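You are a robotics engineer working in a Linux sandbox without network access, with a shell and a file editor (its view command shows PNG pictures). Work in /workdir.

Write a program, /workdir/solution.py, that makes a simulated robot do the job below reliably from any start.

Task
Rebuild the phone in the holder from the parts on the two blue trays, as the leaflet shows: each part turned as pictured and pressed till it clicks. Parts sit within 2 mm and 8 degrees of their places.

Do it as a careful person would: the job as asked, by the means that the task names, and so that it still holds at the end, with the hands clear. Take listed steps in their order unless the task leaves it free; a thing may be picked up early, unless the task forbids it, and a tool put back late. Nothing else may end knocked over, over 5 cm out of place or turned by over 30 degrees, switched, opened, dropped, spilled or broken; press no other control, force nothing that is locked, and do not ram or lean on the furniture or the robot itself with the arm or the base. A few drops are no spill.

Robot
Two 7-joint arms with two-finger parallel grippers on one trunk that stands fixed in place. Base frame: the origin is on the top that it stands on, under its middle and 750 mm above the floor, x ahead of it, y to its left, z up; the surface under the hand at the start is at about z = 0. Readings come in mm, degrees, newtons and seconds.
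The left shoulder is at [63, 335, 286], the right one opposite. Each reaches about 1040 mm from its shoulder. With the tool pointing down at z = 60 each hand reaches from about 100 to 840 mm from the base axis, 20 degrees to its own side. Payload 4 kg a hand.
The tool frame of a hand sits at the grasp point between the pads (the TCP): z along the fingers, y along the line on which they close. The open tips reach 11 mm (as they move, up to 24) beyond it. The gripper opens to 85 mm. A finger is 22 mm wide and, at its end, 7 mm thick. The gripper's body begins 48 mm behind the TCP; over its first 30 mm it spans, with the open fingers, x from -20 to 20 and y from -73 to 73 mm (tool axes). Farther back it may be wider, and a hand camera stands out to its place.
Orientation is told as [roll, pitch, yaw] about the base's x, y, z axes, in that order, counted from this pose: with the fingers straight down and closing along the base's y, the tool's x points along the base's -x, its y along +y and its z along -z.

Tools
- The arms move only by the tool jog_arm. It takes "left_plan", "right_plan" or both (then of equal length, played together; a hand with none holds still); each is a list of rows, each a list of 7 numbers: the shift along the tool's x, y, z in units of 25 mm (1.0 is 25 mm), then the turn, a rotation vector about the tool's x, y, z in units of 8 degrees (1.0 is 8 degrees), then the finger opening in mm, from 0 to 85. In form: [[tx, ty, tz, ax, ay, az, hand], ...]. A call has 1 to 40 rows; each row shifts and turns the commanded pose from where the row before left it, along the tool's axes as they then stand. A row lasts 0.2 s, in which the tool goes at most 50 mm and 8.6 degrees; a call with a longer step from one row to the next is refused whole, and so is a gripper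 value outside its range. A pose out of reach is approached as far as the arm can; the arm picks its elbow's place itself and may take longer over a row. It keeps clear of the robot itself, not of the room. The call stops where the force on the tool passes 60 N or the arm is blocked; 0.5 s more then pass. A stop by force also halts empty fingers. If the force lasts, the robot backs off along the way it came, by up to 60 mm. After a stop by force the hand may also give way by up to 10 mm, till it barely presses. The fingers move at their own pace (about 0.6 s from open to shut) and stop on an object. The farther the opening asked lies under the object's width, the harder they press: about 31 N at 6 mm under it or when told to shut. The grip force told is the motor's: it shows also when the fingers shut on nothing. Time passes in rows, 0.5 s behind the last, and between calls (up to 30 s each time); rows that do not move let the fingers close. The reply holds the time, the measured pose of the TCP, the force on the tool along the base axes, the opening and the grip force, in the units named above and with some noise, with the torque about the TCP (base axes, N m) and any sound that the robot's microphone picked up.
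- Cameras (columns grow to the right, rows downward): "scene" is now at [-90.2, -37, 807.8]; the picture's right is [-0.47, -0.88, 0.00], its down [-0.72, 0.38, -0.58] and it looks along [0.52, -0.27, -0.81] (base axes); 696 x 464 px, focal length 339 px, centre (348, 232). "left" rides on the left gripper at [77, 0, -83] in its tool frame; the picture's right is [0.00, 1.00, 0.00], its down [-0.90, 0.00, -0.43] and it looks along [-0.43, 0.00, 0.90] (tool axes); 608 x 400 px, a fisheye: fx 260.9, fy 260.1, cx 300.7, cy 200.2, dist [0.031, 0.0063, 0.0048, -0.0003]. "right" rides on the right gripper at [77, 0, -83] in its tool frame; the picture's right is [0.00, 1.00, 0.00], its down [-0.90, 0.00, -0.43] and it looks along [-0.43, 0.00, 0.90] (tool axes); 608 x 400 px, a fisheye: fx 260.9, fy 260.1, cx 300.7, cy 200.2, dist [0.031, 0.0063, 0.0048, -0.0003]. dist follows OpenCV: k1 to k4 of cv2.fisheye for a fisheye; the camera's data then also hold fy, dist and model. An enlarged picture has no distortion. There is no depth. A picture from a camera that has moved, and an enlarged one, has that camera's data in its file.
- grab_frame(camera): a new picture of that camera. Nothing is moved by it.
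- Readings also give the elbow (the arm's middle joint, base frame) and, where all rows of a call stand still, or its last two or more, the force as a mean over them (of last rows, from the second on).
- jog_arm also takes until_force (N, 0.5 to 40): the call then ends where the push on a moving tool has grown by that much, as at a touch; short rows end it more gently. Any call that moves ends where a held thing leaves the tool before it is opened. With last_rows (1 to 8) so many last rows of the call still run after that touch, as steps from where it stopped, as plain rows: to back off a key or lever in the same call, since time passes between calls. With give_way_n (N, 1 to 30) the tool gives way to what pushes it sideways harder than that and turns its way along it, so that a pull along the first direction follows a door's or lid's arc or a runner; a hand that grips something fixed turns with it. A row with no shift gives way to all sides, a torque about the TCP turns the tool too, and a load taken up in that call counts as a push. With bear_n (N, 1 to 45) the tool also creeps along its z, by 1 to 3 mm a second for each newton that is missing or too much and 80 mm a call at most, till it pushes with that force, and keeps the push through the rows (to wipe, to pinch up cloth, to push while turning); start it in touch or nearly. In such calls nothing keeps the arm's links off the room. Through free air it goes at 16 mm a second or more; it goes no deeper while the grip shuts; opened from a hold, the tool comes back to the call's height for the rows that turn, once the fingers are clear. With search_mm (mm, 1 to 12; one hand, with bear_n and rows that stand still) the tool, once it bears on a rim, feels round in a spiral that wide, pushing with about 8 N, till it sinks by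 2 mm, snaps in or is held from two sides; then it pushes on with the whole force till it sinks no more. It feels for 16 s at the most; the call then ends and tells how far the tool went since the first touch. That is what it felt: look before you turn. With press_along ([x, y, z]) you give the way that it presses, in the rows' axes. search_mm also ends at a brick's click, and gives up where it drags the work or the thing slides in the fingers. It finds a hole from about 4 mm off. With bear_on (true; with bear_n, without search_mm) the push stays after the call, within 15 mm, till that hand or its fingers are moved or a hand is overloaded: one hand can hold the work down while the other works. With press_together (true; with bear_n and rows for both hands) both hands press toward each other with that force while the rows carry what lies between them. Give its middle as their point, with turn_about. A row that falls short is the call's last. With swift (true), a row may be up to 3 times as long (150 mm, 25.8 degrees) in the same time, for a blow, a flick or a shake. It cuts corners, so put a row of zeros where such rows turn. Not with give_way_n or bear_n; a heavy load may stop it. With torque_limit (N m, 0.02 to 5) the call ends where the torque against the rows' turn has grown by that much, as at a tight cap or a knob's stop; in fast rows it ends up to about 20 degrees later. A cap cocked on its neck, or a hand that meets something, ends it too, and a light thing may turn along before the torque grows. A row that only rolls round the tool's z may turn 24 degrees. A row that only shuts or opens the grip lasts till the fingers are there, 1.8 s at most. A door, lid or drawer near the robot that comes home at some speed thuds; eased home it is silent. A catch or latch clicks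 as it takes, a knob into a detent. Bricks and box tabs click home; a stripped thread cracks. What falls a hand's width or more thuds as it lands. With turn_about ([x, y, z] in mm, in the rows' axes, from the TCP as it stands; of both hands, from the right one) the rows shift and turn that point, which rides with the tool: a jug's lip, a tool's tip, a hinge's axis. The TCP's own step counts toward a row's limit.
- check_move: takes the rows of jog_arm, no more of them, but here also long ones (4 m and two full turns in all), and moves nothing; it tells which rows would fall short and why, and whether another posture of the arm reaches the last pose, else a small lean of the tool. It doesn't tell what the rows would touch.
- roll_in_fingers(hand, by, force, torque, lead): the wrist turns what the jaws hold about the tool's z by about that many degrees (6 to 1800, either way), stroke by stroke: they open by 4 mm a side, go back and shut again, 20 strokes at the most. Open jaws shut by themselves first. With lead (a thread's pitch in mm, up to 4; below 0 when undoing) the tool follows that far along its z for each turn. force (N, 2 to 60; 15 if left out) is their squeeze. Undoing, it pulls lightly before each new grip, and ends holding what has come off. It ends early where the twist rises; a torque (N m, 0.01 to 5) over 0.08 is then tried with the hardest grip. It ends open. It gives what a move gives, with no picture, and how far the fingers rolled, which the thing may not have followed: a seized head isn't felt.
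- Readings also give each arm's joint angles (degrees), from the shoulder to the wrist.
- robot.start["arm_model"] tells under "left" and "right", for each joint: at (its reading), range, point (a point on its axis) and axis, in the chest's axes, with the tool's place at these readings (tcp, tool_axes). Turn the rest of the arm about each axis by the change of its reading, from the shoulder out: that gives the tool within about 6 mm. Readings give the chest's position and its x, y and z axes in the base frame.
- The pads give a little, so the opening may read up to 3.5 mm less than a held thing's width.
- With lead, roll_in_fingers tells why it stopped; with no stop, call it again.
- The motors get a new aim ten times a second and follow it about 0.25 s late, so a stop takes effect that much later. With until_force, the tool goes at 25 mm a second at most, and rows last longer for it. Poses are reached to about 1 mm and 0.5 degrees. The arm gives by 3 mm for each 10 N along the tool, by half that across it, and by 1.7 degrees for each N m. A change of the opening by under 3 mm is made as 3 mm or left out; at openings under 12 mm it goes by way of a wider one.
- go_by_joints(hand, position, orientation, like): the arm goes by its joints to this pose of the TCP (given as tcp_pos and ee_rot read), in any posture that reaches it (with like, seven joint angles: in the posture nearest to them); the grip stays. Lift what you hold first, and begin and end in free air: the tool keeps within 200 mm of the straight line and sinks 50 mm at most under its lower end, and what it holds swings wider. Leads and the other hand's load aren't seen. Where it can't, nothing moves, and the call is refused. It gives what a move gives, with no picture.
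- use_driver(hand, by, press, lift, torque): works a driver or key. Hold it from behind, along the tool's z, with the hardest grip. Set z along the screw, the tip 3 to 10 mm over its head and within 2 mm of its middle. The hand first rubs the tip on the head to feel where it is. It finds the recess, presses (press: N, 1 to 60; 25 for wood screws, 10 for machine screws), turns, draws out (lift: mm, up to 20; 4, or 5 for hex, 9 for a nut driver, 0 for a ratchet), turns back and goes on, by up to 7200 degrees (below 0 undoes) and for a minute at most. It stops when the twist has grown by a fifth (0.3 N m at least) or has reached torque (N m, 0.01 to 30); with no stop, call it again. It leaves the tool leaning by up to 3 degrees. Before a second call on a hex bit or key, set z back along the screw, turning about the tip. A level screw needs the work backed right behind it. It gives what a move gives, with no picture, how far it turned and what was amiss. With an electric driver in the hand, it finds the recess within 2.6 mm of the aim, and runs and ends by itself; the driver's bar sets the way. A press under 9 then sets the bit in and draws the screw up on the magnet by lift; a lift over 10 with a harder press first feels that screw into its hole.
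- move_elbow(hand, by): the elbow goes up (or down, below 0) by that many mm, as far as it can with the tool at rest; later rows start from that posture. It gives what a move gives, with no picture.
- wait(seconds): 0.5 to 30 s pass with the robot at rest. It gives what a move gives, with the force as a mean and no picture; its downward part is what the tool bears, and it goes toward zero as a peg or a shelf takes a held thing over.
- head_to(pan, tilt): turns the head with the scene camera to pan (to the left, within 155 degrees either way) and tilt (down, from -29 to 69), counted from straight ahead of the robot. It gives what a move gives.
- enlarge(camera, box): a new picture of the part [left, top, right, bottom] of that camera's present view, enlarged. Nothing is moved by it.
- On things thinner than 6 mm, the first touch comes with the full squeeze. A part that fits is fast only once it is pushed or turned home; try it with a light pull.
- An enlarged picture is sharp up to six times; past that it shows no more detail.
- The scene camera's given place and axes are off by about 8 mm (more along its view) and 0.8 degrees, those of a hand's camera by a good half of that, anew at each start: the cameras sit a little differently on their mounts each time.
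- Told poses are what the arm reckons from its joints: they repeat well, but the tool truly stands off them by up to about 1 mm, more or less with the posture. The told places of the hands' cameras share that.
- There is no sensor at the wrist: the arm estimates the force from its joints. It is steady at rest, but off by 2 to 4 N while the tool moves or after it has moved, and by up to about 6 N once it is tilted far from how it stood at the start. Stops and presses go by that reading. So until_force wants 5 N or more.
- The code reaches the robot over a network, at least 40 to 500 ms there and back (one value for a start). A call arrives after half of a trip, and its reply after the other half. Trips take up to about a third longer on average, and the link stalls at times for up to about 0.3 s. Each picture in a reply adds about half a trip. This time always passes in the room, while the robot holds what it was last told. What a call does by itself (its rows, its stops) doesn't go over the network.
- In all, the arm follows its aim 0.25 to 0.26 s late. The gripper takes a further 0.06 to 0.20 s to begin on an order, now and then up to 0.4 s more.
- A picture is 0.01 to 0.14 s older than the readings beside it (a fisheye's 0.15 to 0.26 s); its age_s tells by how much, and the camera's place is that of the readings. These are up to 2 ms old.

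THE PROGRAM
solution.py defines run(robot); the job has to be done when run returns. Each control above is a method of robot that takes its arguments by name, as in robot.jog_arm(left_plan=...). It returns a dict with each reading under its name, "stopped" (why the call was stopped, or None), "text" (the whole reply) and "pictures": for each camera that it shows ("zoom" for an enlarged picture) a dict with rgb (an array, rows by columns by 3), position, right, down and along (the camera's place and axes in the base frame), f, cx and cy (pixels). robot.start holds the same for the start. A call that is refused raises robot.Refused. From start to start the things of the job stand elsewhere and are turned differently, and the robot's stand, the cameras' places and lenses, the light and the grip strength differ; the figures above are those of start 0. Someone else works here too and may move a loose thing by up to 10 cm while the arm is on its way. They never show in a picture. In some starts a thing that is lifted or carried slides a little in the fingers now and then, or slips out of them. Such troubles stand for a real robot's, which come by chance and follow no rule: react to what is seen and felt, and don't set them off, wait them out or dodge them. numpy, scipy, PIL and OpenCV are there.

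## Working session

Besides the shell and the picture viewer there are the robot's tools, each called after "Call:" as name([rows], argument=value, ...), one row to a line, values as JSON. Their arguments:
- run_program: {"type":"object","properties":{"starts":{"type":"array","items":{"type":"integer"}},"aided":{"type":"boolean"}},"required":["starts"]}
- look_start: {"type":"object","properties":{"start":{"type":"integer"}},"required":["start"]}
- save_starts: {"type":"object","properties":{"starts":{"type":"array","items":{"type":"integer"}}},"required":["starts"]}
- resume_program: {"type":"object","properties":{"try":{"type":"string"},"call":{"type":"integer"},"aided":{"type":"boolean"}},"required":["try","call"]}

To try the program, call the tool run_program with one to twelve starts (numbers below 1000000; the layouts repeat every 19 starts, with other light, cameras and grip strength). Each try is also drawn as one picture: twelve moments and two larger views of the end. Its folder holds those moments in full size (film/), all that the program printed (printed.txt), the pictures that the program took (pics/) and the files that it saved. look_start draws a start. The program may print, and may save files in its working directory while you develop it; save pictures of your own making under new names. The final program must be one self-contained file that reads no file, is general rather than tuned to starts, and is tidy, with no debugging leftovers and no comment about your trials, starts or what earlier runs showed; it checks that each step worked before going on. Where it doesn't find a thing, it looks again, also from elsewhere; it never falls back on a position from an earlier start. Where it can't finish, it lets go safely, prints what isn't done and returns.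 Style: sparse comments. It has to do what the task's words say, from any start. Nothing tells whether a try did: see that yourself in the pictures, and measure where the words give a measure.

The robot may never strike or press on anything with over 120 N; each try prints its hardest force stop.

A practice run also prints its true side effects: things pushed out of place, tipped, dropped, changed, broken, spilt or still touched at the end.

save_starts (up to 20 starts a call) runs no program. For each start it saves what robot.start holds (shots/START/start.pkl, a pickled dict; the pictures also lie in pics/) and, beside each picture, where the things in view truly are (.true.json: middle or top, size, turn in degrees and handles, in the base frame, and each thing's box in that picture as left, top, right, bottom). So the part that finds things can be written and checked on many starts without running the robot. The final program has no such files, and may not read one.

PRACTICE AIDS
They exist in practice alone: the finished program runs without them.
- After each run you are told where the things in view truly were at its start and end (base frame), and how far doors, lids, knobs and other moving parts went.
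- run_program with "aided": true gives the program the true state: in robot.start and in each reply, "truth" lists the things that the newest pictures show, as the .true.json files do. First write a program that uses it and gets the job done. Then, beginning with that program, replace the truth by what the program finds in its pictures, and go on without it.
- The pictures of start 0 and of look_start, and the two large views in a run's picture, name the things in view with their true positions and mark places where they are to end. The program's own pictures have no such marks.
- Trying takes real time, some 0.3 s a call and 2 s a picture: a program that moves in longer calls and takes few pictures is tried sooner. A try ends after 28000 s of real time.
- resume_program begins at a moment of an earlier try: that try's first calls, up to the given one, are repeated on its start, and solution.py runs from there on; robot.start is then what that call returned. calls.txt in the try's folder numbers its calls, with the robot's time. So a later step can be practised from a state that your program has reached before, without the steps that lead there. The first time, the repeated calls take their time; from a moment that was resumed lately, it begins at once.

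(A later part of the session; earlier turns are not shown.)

```bash
cd /workdir; cat src/a_geom.py src/b_model.py
```

```text
"""Rebuilds the phone in the holder from the parts on the two blue trays, in the leaflet's order."""
from collections import Counter
from contextlib import suppress
from dataclasses import dataclass
from itertools import product

import cv2
import numpy as np
from scipy.fft import irfft2, next_fast_len, rfft2
from scipy.spatial.distance import cdist
from scipy.spatial.transform import Rotation


# Poses are 4 x 4 matrices, in millimetres and degrees.

def turn(vector):
    return cv2.Rodrigues(np.radians(np.asarray(vector, float)))[0]


def turn_of(matrix):
    return Rotation.from_matrix(matrix[:3, :3]).as_rotvec(degrees=True)


def pose(position=(0, 0, 0), axes=None, yaw=0.0):
    out = np.eye(4)
    out[:3, :3] = turn([0, 0, yaw]) if axes is None else axes
    out[:3, 3] = position
    return out


def inverse(a):
    return pose(-a[:3, :3].T @ a[:3, 3], a[:3, :3].T)


def apply(a, points):
    return np.asarray(points, float) @ a[:3, :3].T + a[:3, 3]


def nudged(a, step):
    """The pose shifted along and turned about its own axes."""
    return a @ pose(step[:3], turn(step[3:]))


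def difference(a, b):
    d = inverse(a) @ b
    return np.r_[d[:3, 3], turn_of(d)]


def raised(a, height):
    return pose((0, 0, height)) @ a


def at_height(a, z):
    return raised(a, z - a[2, 3])


def bearing(vector):
    return float(np.degrees(np.arctan2(vector[1], vector[0])))


def yaw_of(a):
    return bearing(a[:2, 0])


def levelled(a, z=None):
    return pose((a[0, 3], a[1, 3], a[2, 3] if z is None else z), yaw=yaw_of(a))


def tilt_of(a):
    return float(np.degrees(np.arccos(np.clip(abs(a[2, 2]), 0, 1))))


def wrapped(angle, period=360):
    return (angle + period / 2) % period - period / 2


def square_up(axes):
    u, _, v = np.linalg.svd(np.asarray(axes, float))
    return u @ v


def on_level(place, eye, z):
    """The pose moved along the line of sight to that height."""
    line = place[:3, 3] - eye
    return pose(line * (z - place[2, 3]) / line[2]) @ place


def turned_like(place, like, period):
    """Of the poses that look the same, the one that is turned most like the given one."""
    apart = yaw_of(inverse(place) @ like)
    return place @ pose(yaw=apart - wrapped(apart, period) if period else apart)
# The things, each as slabs of one colour: x to the phone's right, y to its top, z up from the foot.

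def slab(x, y, w, h, corner, low, high=None, fillet=0.0):
    return x, y, w, h, corner, low, low if high is None else high, fillet


def disc(x, y, diameter, low, high=None, fillet=0.0):
    return slab(x, y, diameter, diameter, diameter / 2, low, high, fillet)


def rib(x0, y0, x1, y1):
    return slab((x0 + x1) / 2, (y0 + y1) / 2, x1 - x0 or 1.2, y1 - y0 or 1.2, 0, FLOOR, RIM, 0.9)


TRAY, FOOT, FLOOR, RIM = 5.4, 13.0, 17.6, 19.6     # heights: a tray, its pedestals, the phone's floor and its rim
PROUD = 1.0     # how high a part stands over its seat till it is pressed
PLATE = slab(0, 0, 81.5, 166, 0.8, 11.8)
TABS = [slab(x, 0, 23, 20.4, 0, 0, 5.3) for x in (-52.5, 52.5)]
CLAMPS = [slab(0, y, 43.5, 15, 1, 12, 18, 0.55) for y in (-72.2, 72.2)]
SCREWS = [disc(x, y, 6.15, 20.25) for x in (-12, 12) for y in (-73, 73)]
RIBS = [
    rib(-24.5, 60.5, -2.5, 60.5), rib(1.5, 58.4, 11.5, 58.4), rib(15.5, 58.9, 23.5, 58.9),
    rib(1.5, 47.6, 11.5, 47.6), rib(15.5, 47.1, 23.5, 47.1),
    rib(-26.45, 47.5, -26.45, 58.5), rib(-0.5, 47.5, -0.5, 58.5), rib(13.5, 49, 13.5, 57), rib(25.45, 49, 25.45, 57),
    rib(-25, 45.45, 25, 45.45), rib(-26.95, 13.5, -26.95, 43.5), rib(26.95, 13.5, 26.95, 43.5),
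    rib(-26.5, 11.45, 25.5, 11.45), rib(-14.45, -38.5, -14.45, 9.5), rib(-26.5, -16.55, -16.5, -16.55),
    rib(-26, -24.6, -17, -24.6), rib(-26, -37.5, -17, -37.5), rib(27.4, -38.5, 27.4, 9.5),
    rib(-24.5, -40.55, 25.5, -40.55), rib(-26.45, -57.5, -26.45, -42.5), rib(6, -57.5, 6, -42.5),
    rib(26.45, -57.5, 26.45, -42.5), rib(-24.5, -59.5, 4, -59.5), rib(8, -59.5, 24.5, -59.5)]
FRAME = [PLATE, slab(0, 0, 59, 127, 10.5, RIM), *CLAMPS, *SCREWS, *RIBS]
RELIEF = [slab(*PLATE[:5], 0, 11.8), slab(0, 0, 59, 127, 10.5, FLOOR), *TABS, *CLAMPS, *SCREWS, *RIBS,
          *[s for side in (-1, 1) for s in (rib(side * 28.9, -56, side * 28.9, 56), disc(side * 53.7, 0, 10, 5.3, 8),
                                            rib(-22, side * 62.9, 22, side * 62.9))]]
SLABS = {
    "earpiece": [slab(0, 0, 11.95, 8.95, 1.3, 0.2, 4.55, 0.35), slab(0, 0, 9, 5.5, 1.1, 4.55)],
    "front camera": [slab(0, 0, 9.85, 9.85, 0.9, 0.2, 4.5, 0.3), slab(0, 0, 7.5, 7.5, 0.8, 4.6, 5.05),
                     disc(0, 0, 4.1, 5.25)],
    "rear camera": [slab(0, 0, 23.9, 12.8, 1.6, 0.2, 4.55, 0.35), slab(0, 0, 22.35, 11.35, 1.1, 4.85),
                    disc(-5.5, 0, 8.3, 6.35), disc(-5.5, 0, 6.55, 6.35), slab(6.5, 0, 7, 7, 0, 4.95),
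                    disc(6.5, 0, 5.65, 5.75), disc(6.5, 0, 4.4, 5.75)],
    "main board": [slab(0, 0, 52, 32, 2.1, 1, 2.05, 0.1), slab(-10, 5, 24.8, 15.8, 1, 2.1),
                   slab(-10, 5, 22.85, 13.8, 0.4, 2.1), slab(12.9, 4, 14.9, 18, 0.5, 2.1, 3.25, 0.3),
                   slab(12.9, 4, 11.7, 14.1, 0, 3.35), disc(-23, 12.5, 3.9, 2.1), disc(23, -12.5, 3.9, 2.1)],
    "shield can": [slab(0, 0, 23.9, 14.9, 1.05, 0.1, 2.35, 0.3), slab(0, 0, 20, 11, 1.1, 2.45),
                   *[disc(x, y, 1, 2.45) for x in (-7, 7) for y in (-3, 3)]],
    "charging board": [slab(0, 0, 30.4, 16.95, 1.55, 1, 2, 0.15), slab(10.4, -7.95, 9, 8, 1.2, 2.4, 5.1, 1.3),
                       disc(-7, -3.5, 4.05, 2, 3.1), slab(6.25, 4.85, 8.5, 0.6, 0, 2.05),
                       slab(6.25, 3.15, 8.5, 0.6, 0, 2.05)],
    "loudspeaker": [slab(0, 0, 18.4, 17, 2.1, 0.1, 5, 0.55), slab(0, -2, 13.9, 9.4, 1.1, 5.2),
                    slab(0, 6.2, 12, 2.5, 0, 5.15)],
    "vibration motor": [disc(0, 0, 10.95, 0.1, 3.95, 0.85), disc(0, 0, 8.5, 4.15)],
    "sim reader": [slab(0, 0, 11.9, 25.9, 0.8, 0.1, 2.5, 0.2), slab(0, 0, 11.25, 25.3, 0.7, 3.35),
                   *[slab(0, y, 7.1, 7.6, 0, 3.5) for y in (-6.3, 6.3)]],
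    "slim battery": [slab(0, 0, 38.9, 49.5, 1.3, 0, 5.1, 0.5), slab(0, 23.15, 39, 3.1, 0, 5.1),
                     slab(14.1, -11.2, 9, 12, 0, 5.1), slab(-12, -17.6, 8, 8, 0, 5.1)],
    "flex strip": [slab(0, 0, 12.1, 57.5, 0, 3.08, 3.4), *[slab(0, y, 12.1, 5, 0, 3.45) for y in (-31.25, 31.25)]],
    "port bracket": [slab(0, 0, 29.9, 10.85, 1.6, 4, 5, 0.2), *[slab(x, 0, 6, 3, 0, 5.05) for x in (-7, 7)]],
    "board cover": [slab(0, 0, 51.1, 31.05, 1.7, 4, 5, 0.3), *[slab(x, 0, 16, 22, 0, 5.15) for x in (-12, 12)],
                    *[slab(x, 0, 10.1, 3.1, 0, 5.15) for x in (-12, 12)]],
    "teal back cover": [slab(0, 0, 60.1, 127.8, 10.5, 0, 5.9, 2.65), slab(-12, 51, 24.6, 12.9, 5, 6.35),
                        disc(5.4, 51.1, 3.85, 6.3)],
}
LEGS = {
    "main board": [slab(0, 0, 49.6, 29.6, 0, 0, 1)],
    "charging board": [slab(0, 0, 28.8, 15.2, 0, 0, 1)],
    "flex strip": [slab(0, y, 12.6, 5, 0, 0, 3.1) for y in (-31.25, 31.25)],
    "port bracket": [slab(x, 0, 2, 10.85, 0, 0, 4) for x in (-14, 14)],
    "board cover": [slab(x, 0, 2, 31, 0, 0, 4) for x in (-24.5, 24.5)],
}
PALETTE = {"black": (15, 16, 16), "slate": (34, 36, 38), "silver": (75, 76, 70), "gold": (78, 64, 30),
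           "red": (62, 18, 15), "pink": (73, 53, 41), "green": (20, 42, 25), "teal": (13, 56, 51),
           "yellow": (106, 82, 12), "orange": (88, 52, 21), "cream": (120, 115, 82), "olive": (40, 36, 25)}
COLOURS = {
    "earpiece": "silver black", "front camera": "gold black silver",
    "rear camera": "silver black silver black olive silver black",
    "main board": "black gold black silver pink gold gold", "shield can": "silver silver black black black black",
    "charging board": "green silver gold gold gold", "loudspeaker": "black slate red",
    "vibration motor": "red silver", "sim reader": "silver silver gold gold",
    "slim battery": "silver yellow green slate", "flex strip": "orange silver silver",
    "port bracket": "silver black black", "board cover": "black slate slate gold gold",
    "teal back cover": "teal slate cream"}

# The finger pads, wide open, as the hand's camera sees them: x along the tool's y, y along its z.
PADS = [s for side in (-1, 1) for s in (slab(side * 46.35, -19.6, 6.7, 34.4, 0, -11, 11),
                                        slab(side * 47.15, -19.6, 5.1, 34.4, 0, 11.01))]


def fingers(opening):
    return [s for side in (-1, 1) for s in (slab(0, side * (opening / 2 + 3.6), 22, 7.2, 0, 2, 37.5),
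                                            slab(0, side * (opening / 2 + 12), 13, 14, 0, 6, 60),
                                            slab(0, side * (opening / 2 + 12), 30, 22, 0, 34, 70))]


class Aspect:
    """A part with one of its faces up: turned by swing about its x or y axis. On its side, its foot is toward y."""

    def __init__(self, name, period, swing=0, axis=0):
        slabs, legs, colours = SLABS[name], LEGS.get(name, []), COLOURS[name].split()
        self.period, self.swing = 360 if swing == 90 else period, swing
        _, _, length, breadth, self.corner, *_ = slabs[0]
        rim = max(high for _, _, w, h, _, _, high, _ in slabs if w > 0.93 * length and h > 0.93 * breadth)
        breadth = max([breadth] + [2 * abs(y) + h for _, y, _, h, *_ in legs])
        axes = turn([swing, 0, 0]) @ turn([0, 0, 180 + 90 * axis if swing == 90 else 0])
        *self.size, self.rim = np.abs(axes @ [length, breadth, rim])
        self.size = np.array(self.size)
        frame = pose([0, 0, self.rim / 2] - axes @ [0, 0, rim / 2], axes)
        colours += ["silver" if name == "port bracket" else "black"] * len(legs)
        self.whole = Shape(slabs + legs, 0.5, colours, True, frame)
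        self.shape = self.whole if swing else Shape(slabs, 0.5, colours[:len(slabs)])
        self.top = self.rim if swing else float(self.shape.high.max())
        self.sole = np.array([(*xy, 0) for xy in product(*[np.linspace(-1, 1, 7) * (half - 0.3 * self.corner)
                                                            for half in self.size / 2])])

    def doubt(self, *spread):
        return [*spread[:5], spread[5] if self.period else 0.01]


@dataclass(eq=False)
class Part:
    name: str
    home: tuple     # its tray, and its pedestal's place there
    seat: tuple     # the middle of its foot in the phone
    symmetry: int   # the turn after which it looks the same; 0 if round
    grips: tuple    # those with room in the phone: the axis along which the fingers close, the shift across
    bite: float     # the height of the fingertips over its foot
    button: tuple = (0, 0)

    def __post_init__(self):
        self.aspect = Aspect(self.name, self.symmetry)
        sides = [axis for axis in (0, 1)[:1 + (self.symmetry >= 180)] if self.size[1 - axis] < 19]
        self.aspects = [self.aspect, Aspect(self.name, self.symmetry, 180),
                        *(Aspect(self.name, self.symmetry, 90, axis) for axis in sides)]
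        under = SLABS[self.name][0][5]
        self.pedestal = slab(*self.home[1:], *0.7 * self.size, 0, TRAY, FOOT + (under if under > 2 else 0))
        self.place = None
        self.failures, self.taken_for = Counter(), []

    def __getattr__(self, name):
        """Its size and shape are those of the aspect that it shows now."""
        return getattr(self.aspect, name)

    def slabs_at(self, x, y, z):
        return [np.add(s, (x, y, 0, 0, 0, z, z, 0)) for s in SLABS[self.name]]

    def spare_grips(self):
        """The ways to take it when it lies badly."""
        if self.swing == 90:
            return [(0, 0)]
        if not self.period:
            return self.grips
        if self.name == "flex strip":
            return [(0, side * shift) for side in (1, -1) for shift in (29, 32, 35)]
        grips = [(axis, shift) for axis in (0, 1) for shift in range(-48, 49, 4)
                 if self.size[axis] < 70 and abs(shift) <= self.size[1 - axis] / 2 - self.corner + 6]
        return [(axis, shift) for axis, shift in grips if self.name != "charging board" or axis == 0 or shift < -6]


def parts_in_order():
    return [
        Part("earpiece", (0, 0, 58), (6.5, 53, FLOOR), 180, ((1, 0),), 1.1),
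        Part("front camera", (0, 60, 58), (19.5, 53, FLOOR), 90, ((1, 4.5),), 1.3),
        Part("rear camera", (0, -62, 58), (-13.5, 53, FLOOR), 360, ((1, 0),), 1.5),
        Part("main board", (1, -80, 42), (0, 28.5, FLOOR), 360, ((0, 0),), -1.3, (-2, 0)),
        Part("shield can", (0, -62, 2), (-10, 33.5, RIM), 180, ((0, 0), (1, 0)), -1.5),
        Part("charging board", (0, 0, 2), (-10.35, -50, FLOOR), 360, ((0, 0),), -1.3, (-2, 0)),
        Part("loudspeaker", (0, 60, 2), (16.15, -50, FLOOR), 360, ((1, 1.5),), 1.5),
        Part("vibration motor", (0, 0, -54), (-21.5, -31, FLOOR), 0, ((0, 0),), 1.0),
        Part("sim reader", (0, -62, -54), (-21.5, -2.5, FLOOR), 180, ((0, 0),), 0.0),
        Part("slim battery", (1, -2.5, 48), (6.5, -14.5, FLOOR), 360, ((0, 3),), 2.0),
        Part("flex strip", (1, -2.5, -42), (-4, -15, RIM), 180, ((0, 29), (0, -29)), 0.3),
        Part("port bracket", (0, 60, -54), (-10.35, -48, RIM), 180, ((0, 0),), 1.7),
        Part("board cover", (1, -80, -42), (0, 28.5, RIM), 180, ((0, 0), (1, 0)), 1.7),
        Part("teal back cover", (1, 78, 4), (0, 0, RIM), 360, ((0, 0),), 0.5)]


class Tray:
    def __init__(self, width, parts):
        self.parts = parts
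        self.plate = slab(0, 0, width, 186, 8.5, 0, TRAY, 1.3)
        self.shape = Shape([self.plate] + [part.pedestal for part in parts], 1.5)
        self.place = None

    def home(self, part):
        return self.place @ pose((*part.home[1:], FOOT))

    def holds(self, part):
        return self.place is None or not part.swing and np.linalg.norm(difference(self.home(part), part.place)[:3]) < 4

    def laden(self):
        return [self.plate] + [s for part in self.parts for s in (
            part.pedestal, *(part.slabs_at(*part.home[1:], FOOT) if self.holds(part) else ()))]

    def move(self, place):
        riders = [part for part in self.parts if self.holds(part)]
        self.place = levelled(place, 0)
        for part in riders:
            part.place = self.home(part)
```

```bash
cd /workdir; cat src/d_arm.py
```

```text
# Moving

DOWN = np.diag([-1.0, 1.0, -1.0])
PAD = 11.0      # half a finger's width
ROOM = 118.0    # kept between the arms' middle lines
WRIST = (0, 0, -300)
MAST = np.linspace([-20, 0, 0], [-50, 0, 800], 16)
JOINT_MARGINS = np.array([[8, 8, 8, 18, 8, 8, 8], [-8, -8, -8, -1.2, -8, -8, -8]])
LANDING = np.diag(np.repeat([0.3, 0.15], 3) ** 2)


class Trouble(Exception):
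    """A step went wrong and may be tried again."""


class Short(Trouble):
    """The arm ended short of its aim."""


class Lost(Exception):
    """The job can't go on."""


def tip_length(opening):
    """The fingertips swing on an arc, so their reach beyond the TCP changes with the opening."""
    return np.sqrt(57.5 ** 2 - (opening / 2 - 5.5) ** 2) - 33.1


def tool_at(tips, opening):
    return tips @ pose((0, 0, -tip_length(opening)))


def backed(tool, height):
    """The tool moved up by that much, but not across its fingers."""
    up = np.array([0, 0, 1]) - tool[2, 1] * tool[:3, 1]
    return pose(up / up[2] * height) @ tool


class Chain:
    """An arm's kinematics, from the robot's own model."""

    def __init__(self, start, side):
        model = start["arm_model"][side]
        chest = pose(start["chest position"], square_up(np.array(start["chest axes"]).T))
        self.at = np.array(model["at"])
        self.limits = np.array(model["range"]).T + JOINT_MARGINS
        self.points = apply(chest, model["point"])
        self.axes = np.array(model["axis"]) @ chest[:3, :3].T
        self.axes /= np.linalg.norm(self.axes, axis=1, keepdims=True)
        self.tool = chest @ pose(model["tcp"], square_up(np.array(model["tool_axes"]).T))
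        self.shoulder = self.points[1]

    def forward(self, joints):
        carried, points, axes = np.eye(4), [], []
        for point, axis, change in zip(self.points, self.axes, joints - self.at):
            points.append(apply(carried, point))
            axes.append(carried[:3, :3] @ axis)
            spin = turn(axis * change)
            carried = carried @ pose(point - spin @ point, spin)
        return carried @ self.tool, np.array(points), np.array(axes)

    def follow(self, joints, target, free=np.ones(7), rounds=3):
        """The nearest joint angles for the target, or None."""
        for _ in range(rounds + 1):
            tool, points, axes = self.forward(joints)
            spin = cv2.Rodrigues(target[:3, :3] @ tool[:3, :3].T)[0].ravel()
            miss = np.r_[(target[:3, 3] - tool[:3, 3]) / 300, spin]
            if np.abs(miss).max() < 2e-3:
                return joints
            jacobian = np.c_[np.cross(axes, tool[:3, 3] - points) / 300, axes].T * free
            step = np.degrees(jacobian.T @ np.linalg.solve(jacobian @ jacobian.T + 1e-5 * np.eye(6), miss))
            joints = joints + step * min(1, 30 / np.abs(step).max())
        return None

    def posture(self, target):
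        """Joint angles with the elbow straight up, or None."""
        joints = np.array([0.0, 35, 0, 100, 0, 45, 0])
        wrist, elbow = apply(target, WRIST) - self.shoulder, self.forward(joints)[1][3] - self.shoulder
        joints[0] = wrapped(bearing(wrist) - bearing(elbow)) * self.axes[0, 2]
        joints[6] = difference(self.forward(joints)[0], target)[5]
        joints = self.follow(joints, target, np.array([1, 1, 0, 1, 1, 1, 1]), 20)
        return None if joints is None else wrapped(joints)

    def allows(self, joints):
        return joints is not None and (joints > self.limits[0]).all() and (joints < self.limits[1]).all()

    def skeleton(self, joints):
        tool, points, _ = self.forward(joints)
        corners = [points[1] * [1, 1, 0], points[1], points[3], points[5], apply(tool, [0, 0, -60])]
        return np.vstack([np.linspace(a, b, 8) for a, b in zip(corners, corners[1:])] + [apply(tool, [55, 0, -90])])

    def staging(self, place):
        """A pose well above this one, where the arm is free to turn."""
        wrist = (apply(place, WRIST) - self.shoulder)[:2]
        radius = np.linalg.norm(wrist)
        return pose((*wrist * (np.clip(radius, 250, 640) / radius - 1), max(0, 170 - place[2, 3]))) @ place

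    def between(self, a, b, step=45, swing=8):
        """Poses along the way from a to b, bent round the shoulder."""
        ends = [p[:3, 3] - self.shoulder for p in (a, b)]
        first, last = (np.array([np.hypot(*end[:2]), bearing(end), end[2]]) for end in ends)
        spin = difference(a, b)[3:]
        length = np.linalg.norm((last - first) * [1, np.radians(max(first[0], last[0])), 1])
        count = max(1, int(np.ceil(max(length / step, np.linalg.norm(spin) / swing))))
        poses = []
        for t in np.arange(1, count + 1) / count:
            radius, angle, height = first + t * (last - first)
            poses.append(pose(self.shoulder + turn([0, 0, angle]) @ [radius, 0, height], a[:3, :3] @ turn(t * spin)))
        return poses


class Arm:
    def __init__(self, robot, side):
        self.robot, self.side = robot, side
        self.outward = 1 if side == "left" else -1
        self.chain = Chain(robot.start, side)
        self.reply = robot.start
        self.opening = 85.0
        self.lookout = self.rest = self.tcp
        self.start_afresh()
        self.neighbour, self.front = None, np.inf
        self.levels = []
        self.clicked = False
        self.whole = View(robot.grab_frame(camera=side)["pictures"][side])
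        self.mount = inverse(self.tcp) @ self.whole.camera

    def reading(self, name):
        return np.array(self.reply[f"{self.side}_{name}"], float)

    @property
    def tcp(self):
        axes = Rotation.from_euler("xyz", self.reading("ee_rot"), degrees=True).as_matrix()
        return pose(self.reading("tcp_pos"), axes @ DOWN)

    @property
    def tips(self):
        return self.tcp @ pose((0, 0, tip_length(self.width)))

    @property
    def width(self):
        return float(self.reading("gripper_width"))

    @property
    def gripping(self):
        return self.opening > 0 and self.reading("gripper_force") > 5

    def reaches(self, targets, joints=None):
        """Whether the arm gets through the targets, clear of the other arm, the wall and the leaflet."""
        here, joints = (self.aim, self.reading("joint angles")) if joints is None else (targets[0], joints)
        lane = max(self.outward * self.chain.shoulder[1] + 15, self.outward * self.rest[1, 3] + 80)
        for target in targets:
            if np.linalg.norm(difference(here, target)[3:]) > 135:
                return False
            for step in self.chain.between(here, target, 70, 15):
                joints = self.chain.follow(joints, step)
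                if not self.chain.allows(joints):
                    return False
                skeleton = self.chain.skeleton(joints)
                x, y, z = skeleton.T
                if ((self.outward * y[:20]).max() > lane or cdist(skeleton, self.neighbour).min() < ROOM
                        or ((x - 0.4 * z > self.front) & (z < 330)).any()):
                    return False
            here = target
        return True

    def start_afresh(self):
        """Rows count from the robot's commanded pose, which isn't told: sent is its estimate, spread the doubt."""
        self.aim = self.sent = self.tcp
        self.spread = LANDING

    def play(self, poses, **options):
        """Runs through the poses, one a row, and tells why it stopped, if it did."""
        for first in range(0, len(poses), 40):
            path = [self.sent] + poses[first:first + 40]
            rows = [[*map(float, difference(a, b) / np.repeat([25, 8], 3)), float(self.opening)]
                    for a, b in zip(path, path[1:])]
            self.reply = self.robot.jog_arm(**{f"{self.side}_plan": rows}, **options)
            back = inverse(path[-1]) @ self.sent
            carry = np.kron(np.eye(2), back[:3, :3])
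            carry[:3, 3:] = np.radians(np.cross(back[:3, 3], back[:3, :3].T).T)
            self.spread = carry @ self.spread @ carry.T + LANDING / 30
            self.aim = self.sent = path[-1]
            self.clicked |= any(word in self.reply["text"] for word in ("snap", "click"))
            if self.reply["stopped"]:
                return self.reply["stopped"]
        return None

    def go(self, *targets, step=45, swing=8):
        poses = [self.aim]
        for target in targets:
            poses += self.chain.between(poses[-1], target, step, swing)
        stopped = self.play(poses[1:] + poses[-1:])
        miss = difference(self.sent, self.tcp)
        if stopped or np.linalg.norm(miss[:3]) > 6:
            self.start_afresh()
            raise Trouble(stopped) if stopped else Short(f"the {self.side} arm fell short")
        gain = self.spread @ np.linalg.inv(self.spread + LANDING)
        self.sent = nudged(self.sent, gain @ np.clip(miss, -1.5, 1.5))
        self.spread = self.spread - gain @ self.spread

    def settle(self, target, leeway, tries=12):
        """Each move ends a little off, so hop back until the readings are within leeway, in the tool's axes."""
        self.go(target)
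        for attempt in range(tries):
            if (np.abs(difference(target, self.tcp)[:3]) <= np.array(leeway) * (1 + attempt / tries)).all():
                return
            self.go(raised(target, 2.5), target)

    def swing_to(self, target):
        """Goes by the joints, to the posture with the elbow up; tells whether there was a way."""
        turned = Rotation.from_matrix(target[:3, :3] @ DOWN).as_euler("xyz", degrees=True)
        try:
            self.reply = self.robot.go_by_joints(hand=self.side, position=target[:3, 3].tolist(),
                                                 orientation=turned.tolist(), like=self.chain.posture(target).tolist())
        except self.robot.Refused:
            return False
        self.start_afresh()
        if self.reply["stopped"]:
            raise Trouble(self.reply["stopped"])
        return True

    def rise(self, *targets, step=45):
        """Gets up into free air, where it doesn't matter if it falls a little short."""
        with suppress(Trouble):
            self.go(*targets, step=step)

    def travel(self, targets):
        """Goes to the first target, changing posture if the later ones need that; tells whether there was a way."""
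        high = [self.chain.staging(targets[0])] if self.aim[2, 3] > 150 else []
        if not self.reaches(high + targets):
            self.rise(self.chain.staging(self.aim))
            if not self.swing_to(self.chain.staging(targets[0])):
                return False
            high = []
        try:
            self.go(*high, targets[0])
        except Short:
            return False
        return True

    def retire(self, place):
        if np.linalg.norm(self.aim[:3, 3] - place[:3, 3]) > 10:
            if self.aim[2, 3] < 150:
                self.rise(at_height(self.aim, max(self.aim[2, 3], 70)), self.chain.staging(self.aim))
            if self.reaches([place]):
                self.go(place)
            elif not self.swing_to(place):
                self.rise(self.chain.staging(levelled(self.aim, 250) @ pose(axes=turn([180, 0, 0]))))
                if not self.swing_to(place):
                    raise Trouble(f"the {self.side} arm finds no way back")

    def grip(self, opening):
        self.opening = float(np.clip(opening, 0, 85))
        self.play([self.sent] * 2)

    def lower(self, depth, force, briskly=0.0):
        """Goes down until the push has grown by force; tells whether it did."""
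        top = self.aim
        drops = np.r_[np.arange(briskly, 0, -4)[::-1], np.arange(max(briskly, 0) + 1, depth + 1)]
        stopped = self.play([backed(top, -drop) for drop in drops], until_force=force)
        if stopped:
            self.aim = self.sent = backed(top, self.tcp[2, 3] - top[2, 3])
        return bool(stopped)

    def look(self, point, reach):
        """An enlarged picture of all within reach of point."""
        whole, camera = self.whole, self.tcp @ self.mount
        middle = whole.project(point, camera)
        half = np.clip(whole.focal[0] * np.arctan(reach / np.linalg.norm(point - camera[:3, 3])), 50, 195)
        middle = np.clip(middle, half, whole.size - half)
        box = np.rint(np.r_[middle - half, middle + half]).astype(int).tolist()
        screen = Shape(fingers(self.width), 30), self.tips @ pose(axes=DOWN), 0.8
        return View(self.robot.enlarge(camera=self.side, box=box)["pictures"]["zoom"], camera, [screen])

    def calibrate(self):
        """Finds how the camera sits on its mount from where it sees the open fingers."""
        self.grip(85)
        pads, frame = Shape(PADS, 0.5), pose((0, 0, tip_length(85)), np.roll(np.eye(3), 1, axis=0))
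        view = self.look((self.tcp @ frame)[:3, 3], 68)
        view.camera, view.screens = inverse(frame) @ self.mount, ()
        guesses = [candidates([view], pads, np.array([0, 0, z]), 25, [np.eye(3)], cell=0.5)[0]
                   for z in np.arange(-15, 15, 0.75)]
        guesses.sort(key=lambda guess: -guess[0])
        seen = max((fit([view], pads, place, [5, 5, 5, 0.4, 0.4, 0.4], 1) for _, place in guesses[:4]), key=share)
        if seen.share > 0.72:
            self.mount = frame @ inverse(seen.place) @ view.camera
        return seen.share > 0.72
```

```bash
cd /workdir; sed -n 1,360p src/e_job.py
```

```text
# The job

CARRY = 31.0    # parts are carried this low, so that one that slips doesn't fall far
NEAR = 40.0     # how far round a spot one look searches
SURE = 0.62     # the merit from which a find is beyond doubt
BLUNT = 2.1     # the rounded end of a fingertip, which doesn't grip
STUBBY = 0.24   # the ratio of height to width from which a part tips over by itself
LEANS = (0, *(way * lean for lean in (2, 4, 6, 9, 12, 15, 18, 21, 25, 32) for way in (1, -1)))
SLANTS = (0, *(way * lean for lean in (10, 20, 28, 38) for way in (1, -1)), 46, 55)


def underside(half, gap=0.0):
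    """The hand's lowest points, counted from the middle of its tips, as the fingers shut by gap to half."""
    edge = [(x, 0) for x in np.linspace(BLUNT - PAD, PAD - BLUNT, 7)] + [(-PAD, -1.3), (PAD, -1.3)]
    tips = [(x, y, z) for x, z in edge for y in np.linspace(half + 1, half + gap + 7.2, 4)]
    rest = [*product((-PAD, PAD), (half + 1, half + gap + 7.2), (-8, -16, -24, -34)),
            *product((-6.5, 0, 6.5), (half + 13, half + gap + 19), [-6]), *product((-15, 15), [half + 27], [-34]),
            *product((-20, 20), np.linspace(6, half + 32, 4), [-65]), *product((-38, 38), (5, 15), [-100]),
            *product([100], (5, 15, 25), [-80])]
    points = np.array([*tips, *rest])
    return np.vstack([points, points * [1, -1, 1]])


@dataclass
class Grasp:
    part: Part
    axis: int
    shift: float
    flip: int
    lean: float
    roll: float = 0.0
    direct: bool = True     # whether the part goes straight to its seat

    def __post_init__(self):
        """A leaning hand grips with the low corners of its pads."""
        part, across = self.part, np.eye(3)[1 - self.axis]
        self.width = part.size[self.axis]
        self.gap = 3.5 if self.direct else 2.5
        self.opening = self.width + 2 * self.gap
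        self.axes = turn([0, 0, 90 - 90 * self.axis + self.flip]) @ DOWN @ turn([0, self.lean, 0])
        depth = max(4.5, part.rim * (part.swing == 90)) + self.width / 2 * abs(np.sin(np.radians(self.roll)))
        if self.direct:
            depth = part.rim - part.bite
        corner = np.clip(self.lean / 20, -1, 1) * (PAD - 3 if part.period else PAD - 1)
        self.tips = (pose(self.shift * across + [0, 0, part.rim], turn(self.roll * across))
                     @ pose((0, 0, -depth), self.axes) @ pose((corner, 0, 0)))
        self.kind = part.swing, self.axis, round(self.shift / 10), round(self.lean / 14)
        self.detour = []

    def righting(self):
        """The lean at which to let go of a fallen part; a thin one has to be past upright."""
        part = self.part
        onward = self.flip == 0 if part.swing == 90 else self.lean <= 0
        stubby = part.swing == 90 or part.rim > STUBBY * part.size[1 - self.axis]
        return self.lean + (84 if stubby else 112) * (1 if onward else -1)

    def awkwardness(self):
        """What speaks against turning a fallen part over in this grasp."""
        part = self.part
        lacking = abs(self.righting() - 5) - (65 if part.swing == 90 else 48)
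        endwise = part.swing == 180 and part.size.min() < part.rim / STUBBY < part.size[1 - self.axis]
        inside = -apply(inverse(self.tips), part.sole)[:, 2].min() - 27
        return 3 * max(0, lacking) + 40 * endwise + 5 * max(0, inside) + 40 * (self.lean < -30 and not part.period)

    def on(self, place, opening=None):
        return tool_at(place @ self.tips, self.width if opening is None else opening)

    def over(self, place):
        """From here the camera sees the place past the fingers."""
        return self.on(at_height(place, max(place[2, 3], FOOT) + 43))

    def pressing(self, place, height=0.0):
        """The shut fingers' lowest edge on the part's button."""
        edge = np.clip(self.lean / 3, -1, 1) * (PAD - 2)
        return tool_at(levelled(place) @ pose((*self.part.button, height), self.axes) @ pose((edge, 0, 0)), 0)

    def underside(self, place):
        return apply(place @ self.tips, underside(self.width / 2, self.gap))

    def overlap(self, place, lift):
        """How far the part's sides get in between the flat of the pads, if the hand stays that much too high."""
        part = self.part
        edges = np.full((2, 41, 3), part.rim)
        edges[..., self.axis] = [[-self.width / 2], [self.width / 2]]
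        edges[..., 1 - self.axis] = np.linspace(-1, 1, 41) * max(part.size[1 - self.axis] / 2 - part.corner, 0)
        x, _, z = apply(inverse(backed(place @ self.tips, lift)) @ place, edges).T
        return np.minimum(-z - BLUNT, PAD - np.abs(x)).max(0).min()


class Bench:
    """What is known of where things are."""

    def __init__(self):
        self.todo, self.done = parts_in_order(), []
        self.trays = [Tray(width, [part for part in self.todo if part.home[0] == index])
                      for index, width in enumerate((190, 250))]
        self.phone = None
        self.holder = Shape([PLATE, *TABS, *CLAMPS], 1.5, ["silver"] * 3 + ["black"] * 2)
        self.frame, self.relief = Shape(FRAME), Shape(RELIEF, 30)

    def tick_off(self):
        self.done.append(self.todo.pop(0))
        seated = [s for part in self.done for s in part.slabs_at(*part.seat)]
        self.frame, self.relief = Shape(FRAME + seated), Shape(RELIEF + seated, 30)

    def seat(self, part):
        return self.phone @ pose(part.seat)

    def tray(self, part):
        return self.trays[part.home[0]]

    def at_home(self, part):
        return self.tray(part).holds(part)

    def at_seat(self, part):
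        off = difference(self.seat(part), turned_like(part.place, self.seat(part), part.period))
        return (np.linalg.norm(off[:2]) < 4 and off[2] < 6 and tilt_of(part.place) < 15 and not part.swing
                and abs(off[5]) < min(20, 290 / part.size.min()))

    def ground(self, points, part, margin, ceiling=np.inf):
        """The height of what lies under each point, leaving out the part and those that stand above the ceiling."""
        others = [other for other in self.todo if other is not part and other.place[2, 3] < ceiling]
        things = [(self.relief, levelled(self.phone, 0)), *((each.shape, each.place) for each in self.trays + others)]
        heights = np.zeros(len(points))
        for shape, place in things:
            local = apply(inverse(levelled(place)), points)
            if np.linalg.norm(local[:, :2], axis=1).min() < shape.radius + 5:
                heights = np.maximum(heights, place[2, 3] + shape.height(local, margin))
        return heights

    def room(self, points, part, margin):
        """How far the points can sink."""
        return (points[:, 2] - self.ground(points, part, margin)).min()

    def overlap(self, grasp, place, margin):
        return grasp.overlap(place, max(0, -self.room(grasp.underside(place), grasp.part, margin)))

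    def gap(self, part, place):
        """How far the part would float over what is under it."""
        sole = apply(place, part.sole)
        return min(((sole[:, 2] - self.ground(sole, part, margin, sole[:, 2].max() + 2)).min()
                    for margin in (-1.5, 0, 1.5)), key=abs)

    def rest(self, part, place):
        """The pose as it stands on what is under it."""
        if tilt_of(place) < 2 + np.degrees(0.5 / part.shape.radius):
            place = levelled(place)
        if np.linalg.norm((self.tray(part).home(part) - place)[:3, 3]) < 4:
            return at_height(place, FOOT)
        gap = self.gap(part, place)
        return raised(place, -gap) if abs(gap) < 2.5 else place

    def is_other(self, part, place):
        """Whether a part that is known to be there has been taken for this one."""
        if np.linalg.norm((place - self.seat(part))[:2, 3]) < 10:
            return False
        others = [(other, self.seat(other)) for other in self.done]
        others += [(other, other.place) for other in self.todo if other is not part]
        return any((np.abs(difference(at, place)[:2]) < other.size / 2).all() and place[2, 3] < at[2, 3] + other.top - 2
                   and other.size.min() > 0.6 * part.size.min() for other, at in others)

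    def clearings(self, part):
        """The openest spots on each side of the holder, short of the leaflet, each with how cluttered it is."""
        shares = np.tile([0, 0.4, 0.7, 1], 12)
        ring = np.repeat([turn([0, 0, angle])[0] for angle in range(0, 360, 30)], 4, 0) * shares[:, None]
        found = []
        for ahead, side in product((range(-150, -30, 20), range(-30, 100, 20)), (1, -1)):
            spots = []
            for x, y in product(ahead, range(10, 200, 25)):
                points = self.phone[:3, 3] + [x, side * y, 0] + ring * (part.whole.radius + 18)
                heights = self.ground(points, part, 9)
                clutter = (np.abs(heights - heights[0]) > 1) | (points[:, 0] > self.phone[0, 3] + 120)
                if heights[0] <= TRAY and np.linalg.norm(points[0, :2]) > 140:
                    spots.append((400 * (clutter * (1.3 - shares)).mean() + y / 50, np.r_[points[0, :2], heights[0]]))
            found += sorted(spots, key=rank)[:3]
        return found

    def ways_out(self, part):
        """Slides to where the part lies flat and the fingers have room, the shortest first."""
        grips = [(0, 0)] if part.swing == 90 else part.grips
        grasps = [Grasp(part, *grip, flip, 28, direct=False) for grip in grips for flip in (0, 180)]
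        sole = apply(part.place, part.sole)
        limit = np.maximum(sole[:, 2] + 1.2, self.ground(sole, part, 0.5))
        found = []
        for angle in range(0, 360, 15):
            for shift in np.outer(range(4, 130, 4), turn([0, 0, angle])[0]):
                goal = pose(shift) @ levelled(part.place)
                if (self.ground(sole + shift, part, -0.7) > limit).any() or abs(goal[0, 3] - self.phone[0, 3]) > 135:
                    break
                under = self.ground(apply(goal, part.sole), part, 2)
                goal = at_height(goal, under.max())
                if np.ptp(under) < 1 and any(self.overlap(grasp, goal, 4) > 0.4 for grasp in grasps):
                    found.append(shift)
                    break
        return sorted(found, key=np.linalg.norm)


class Job:
    def __init__(self, robot, bench):
        self.robot, self.bench = robot, bench
        self.arms = [Arm(robot, "left"), Arm(robot, "right")]
        self.arm = self.grasp = None

    # Getting ready

    def prepare(self):
        holder = self.spot_holder()
        self.spread(holder)
        for arm in self.arms:
            for shift in (0, 40, 80):
                arm.go(pose((shift, 0, 0)) @ arm.lookout)
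                if arm.calibrate():
                    break
            else:
                raise Trouble(f"the {arm.side} camera doesn't see its fingers")
        self.find_phone(holder)
        self.find_trays()

    def spot_holder(self):
        finds = []
        for pan in (None, 0, -35, 35):
            if pan is not None:
                self.robot.head_to(pan=pan, tilt=60)
            view = View(self.robot.grab_frame(camera="scene")["pictures"]["scene"])
            finds += candidates([view], self.bench.holder, np.array([300.0, 0, 0]), 550, turns(range(0, 180, 5)))
            if finds[-1][0] > 0.5:
                break
        return max(finds, key=rank)[1]

    def spread(self, holder):
        """Puts the hands to rest on both sides of the work, where their cameras overlook it."""
        for arm, other, aside in zip(self.arms, self.arms[::-1], (500, -330)):
            arm.lookout = pose((325, holder[1, 3] + aside, 330), turn([0, 0, 180]) @ DOWN)
            arm.rest, arm.front = pose((170, 0, 70)) @ arm.lookout, holder[0, 3] + 95
            other.neighbour = np.vstack([arm.chain.skeleton(arm.chain.posture(arm.rest)), MAST])
            arm.swing_to(arm.lookout)

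    def find_phone(self, holder):
        for arm in self.arms[::-1]:
            view = arm.look(holder[:3, 3] + [0, 0, FLOOR], 120)
            _, place = candidates([view], self.bench.holder, holder[:3, 3], 45, turns(range(0, 180, 3)))[0]
            seen = max((fit([view], self.bench.frame, place @ pose(yaw=flip), [5, 5, 2, 0.3, 0.3, 3], 3, 3)
                        for flip in (0, 180)), key=share)
            if seen.share > 0.5:
                self.bench.phone = levelled(seen.place)
                return
        raise Trouble("the phone's frame isn't in the holder")

    def find_trays(self):
        """Overlooks both sides of the holder; gives the pictures with their middles."""
        phone, overviews = self.bench.phone, []
        for arm in self.arms:
            arm.retire(arm.lookout)
        for arm in self.arms:
            middle = levelled(phone, 0)[:3, 3] + [-20, 200 * arm.outward, 0]
            overviews.append((arm.look(middle, 230), middle))
        for tray in self.bench.trays:
            shape = Shape(tray.laden(), 1.5)
            yaws = yaw_of(phone if tray.place is None else tray.place) + np.arange(-44, 45, 2)
            _, place, view = max(((*candidates([view], shape, middle, 150, turns(yaws))[0], view)
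                                  for view, middle in overviews), key=rank)
            seen = fit([view], shape, place, [5, 5, 1, 0.3, 0.3, 3], 3, 2)
            if seen.share > 0.5:
                tray.move(seen.place)
            elif tray.place is None:
                raise Trouble("a blue tray isn't to be seen")
        return overviews

    # Finding a part

    def watch_phone(self, views, part, place):
        """Finds the phone as this posture of the arm has it: along the line of sight by eye, in height by touch."""
        bench, screens = self.bench, [(part.shape, place, 1.0)]
        level = np.mean(self.arm.levels or bench.phone[2, 3])
        seen = fit(views, bench.frame, levelled(bench.phone, level), [3, 3, 0.01, 0.01, 0.01, 1], 3.5, 0.5, screens)
        seen = fit(views, bench.frame, seen.place, [3, 3, 3, 0.4, 0.4, 1], screens=screens)
        if seen.share < 0.35 or seen.count < 300 * len(views):
            return False
        seat = on_level(seen.place @ pose(part.seat), views[0].camera[:3, 3], level + part.seat[2])
        bench.phone = levelled(seat) @ inverse(pose(part.seat))
        return True

    def locate(self, part):
        """Looks at the part's pedestal or seat, if it should be there; tells whether it is."""
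        bench, seated = self.bench, self.bench.at_seat(part)
        if not (self.plan_press(part) if seated else bench.at_home(part) and self.plan_fetch(part)):
            return False
        view = self.arm.look(apply(part.place, [0, 0, part.top]), max(55, part.shape.radius + 25))
        _, place = candidates([view], part.shape, part.place[:3, 3], 9, turns(np.arange(0, part.period or 1, 5)))[0]
        seen = fit([view], part.shape, place, part.doubt(5, 5, 1.5, 0.5, 0.5, 5), 2.5, 4)
        seen.place = turned_like(seen.place, part.place, part.period)
        if seated:
            self.watch_phone([view], part, part.place)
            screens = [(bench.frame, bench.phone, -0.1)]
            seen = max((fit([view], part.shape, guess, part.doubt(2, 2, 1, 4, 4, 3), 1, 0, screens)
                        for guess in (seen.place, raised(bench.seat(part), PROUD))), key=share)
        level = bench.seat(part)[2, 3] + 1.2 * PROUD if seated else FOOT
        expected, part.place = part.place, levelled(on_level(seen.place, view.camera[:3, 3], level))
        if seen.share > 0.5 and (bench.at_seat(part) if seated else bench.at_home(part)):
            return True
        part.place = expected
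        return False

    def survey(self, part, spot, crosswise):
        """Two views of the spot, in which the edges of all that is known count little."""
        bench, options = self.bench, []
        for arm, yaw, lean in product(self.arms, range(0, 360, 30), (0, 12, -12, 24, -24)):
            axes = turn([0, 0, yaw]) @ DOWN @ turn([0, lean, 0])
            way = [tool_at(pose(spot, axes) @ pose((-25, aside, -60)), 85) for aside in (-40, 40)]
            options.append((self.effort(arm, way[0]) + 4 * crosswise * abs(way[0][:3, 1] @ arm.aim[:3, 1]), arm, way))
        for _, arm, way in sorted(options, key=rank):
            if self.engage(arm, way, 85):
                break
        else:
            return []
        views = [arm.look(spot, NEAR + part.shape.radius)]
        with suppress(Short):
            arm.go(way[1])
        views.append(arm.look(spot, NEAR + part.shape.radius))
        for tray in bench.trays:
            seen = fit(views, Shape(tray.laden(), 1.5), tray.place, [2, 2, 1, 0.2, 0.2, 0.5], 3.5)
            if seen.share > 0.5 and seen.count > 100:
                tray.move(seen.place)
        self.watch_phone(views, part, part.place)
        known = [(bench.relief.slabs, bench.phone), (bench.frame.slabs[1:2], bench.phone),
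                 *((tray.laden(), tray.place) for tray in bench.trays)]
        for view, (slabs, place) in product(views, known):
            view.discount(Shape(slabs, wired=True), place)
        return views

    def inspect(self, part, spot, crosswise):
        """What may be the part round the spot: merit, aspect and pose of each find."""
        bench, spot = self.bench, np.r_[spot[:2], 12]
        views, finds = self.survey(part, spot, crosswise), []
        for part.aspect in part.aspects if views else ():
            for merit, place in recognise(views, part.aspect, spot, NEAR):
                merit -= 0.03 * max(0, abs(bench.gap(part, place)) - (2.5 if part.swing else 5))
                merit -= 0.004 * part.size.min() * bool(part.swing)
                merit -= 0.06 * sum(aspect is part.aspect and np.linalg.norm(at - place[:3, 3]) < 3
                                    for aspect, at in part.taken_for)
                if tilt_of(place) < (45 if part.swing else 55) and (merit > SURE or not bench.is_other(part, place)):
                    finds.append((merit, part.aspect, place))
        part.aspect = part.aspects[0]
        return finds

    def spots(self, part, last):
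        """Where to look for a part that has gone astray, the likeliest places first."""
        bench = self.bench
        yield last
        yield from (at for _, at in part.taken_for[-1:] if np.linalg.norm(at - last) > NEAR / 2)
        overviews = self.find_trays()
        yield bench.tray(part).home(part)[:3, 3]
        hints = [found for view, middle in overviews for found in candidates(
            [view], part.shape, middle + [0, 0, TRAY], 210, turns(np.arange(0, part.period or 1, 6)), 8)]
        hints.sort(key=lambda hint: np.linalg.norm(hint[1][:3, 3] - last) / 1500 - hint[0])
        hints = [place[:3, 3] for _, place in hints if not bench.is_other(part, place)]
        yield from hints[:2]
        yield from (last + 55 * turn([0, 0, angle])[0] for angle in range(0, 360, 60))
        yield from hints[2:5]
        yield from (last + 115 * turn([0, 0, angle])[0] for angle in range(0, 360, 30))
```

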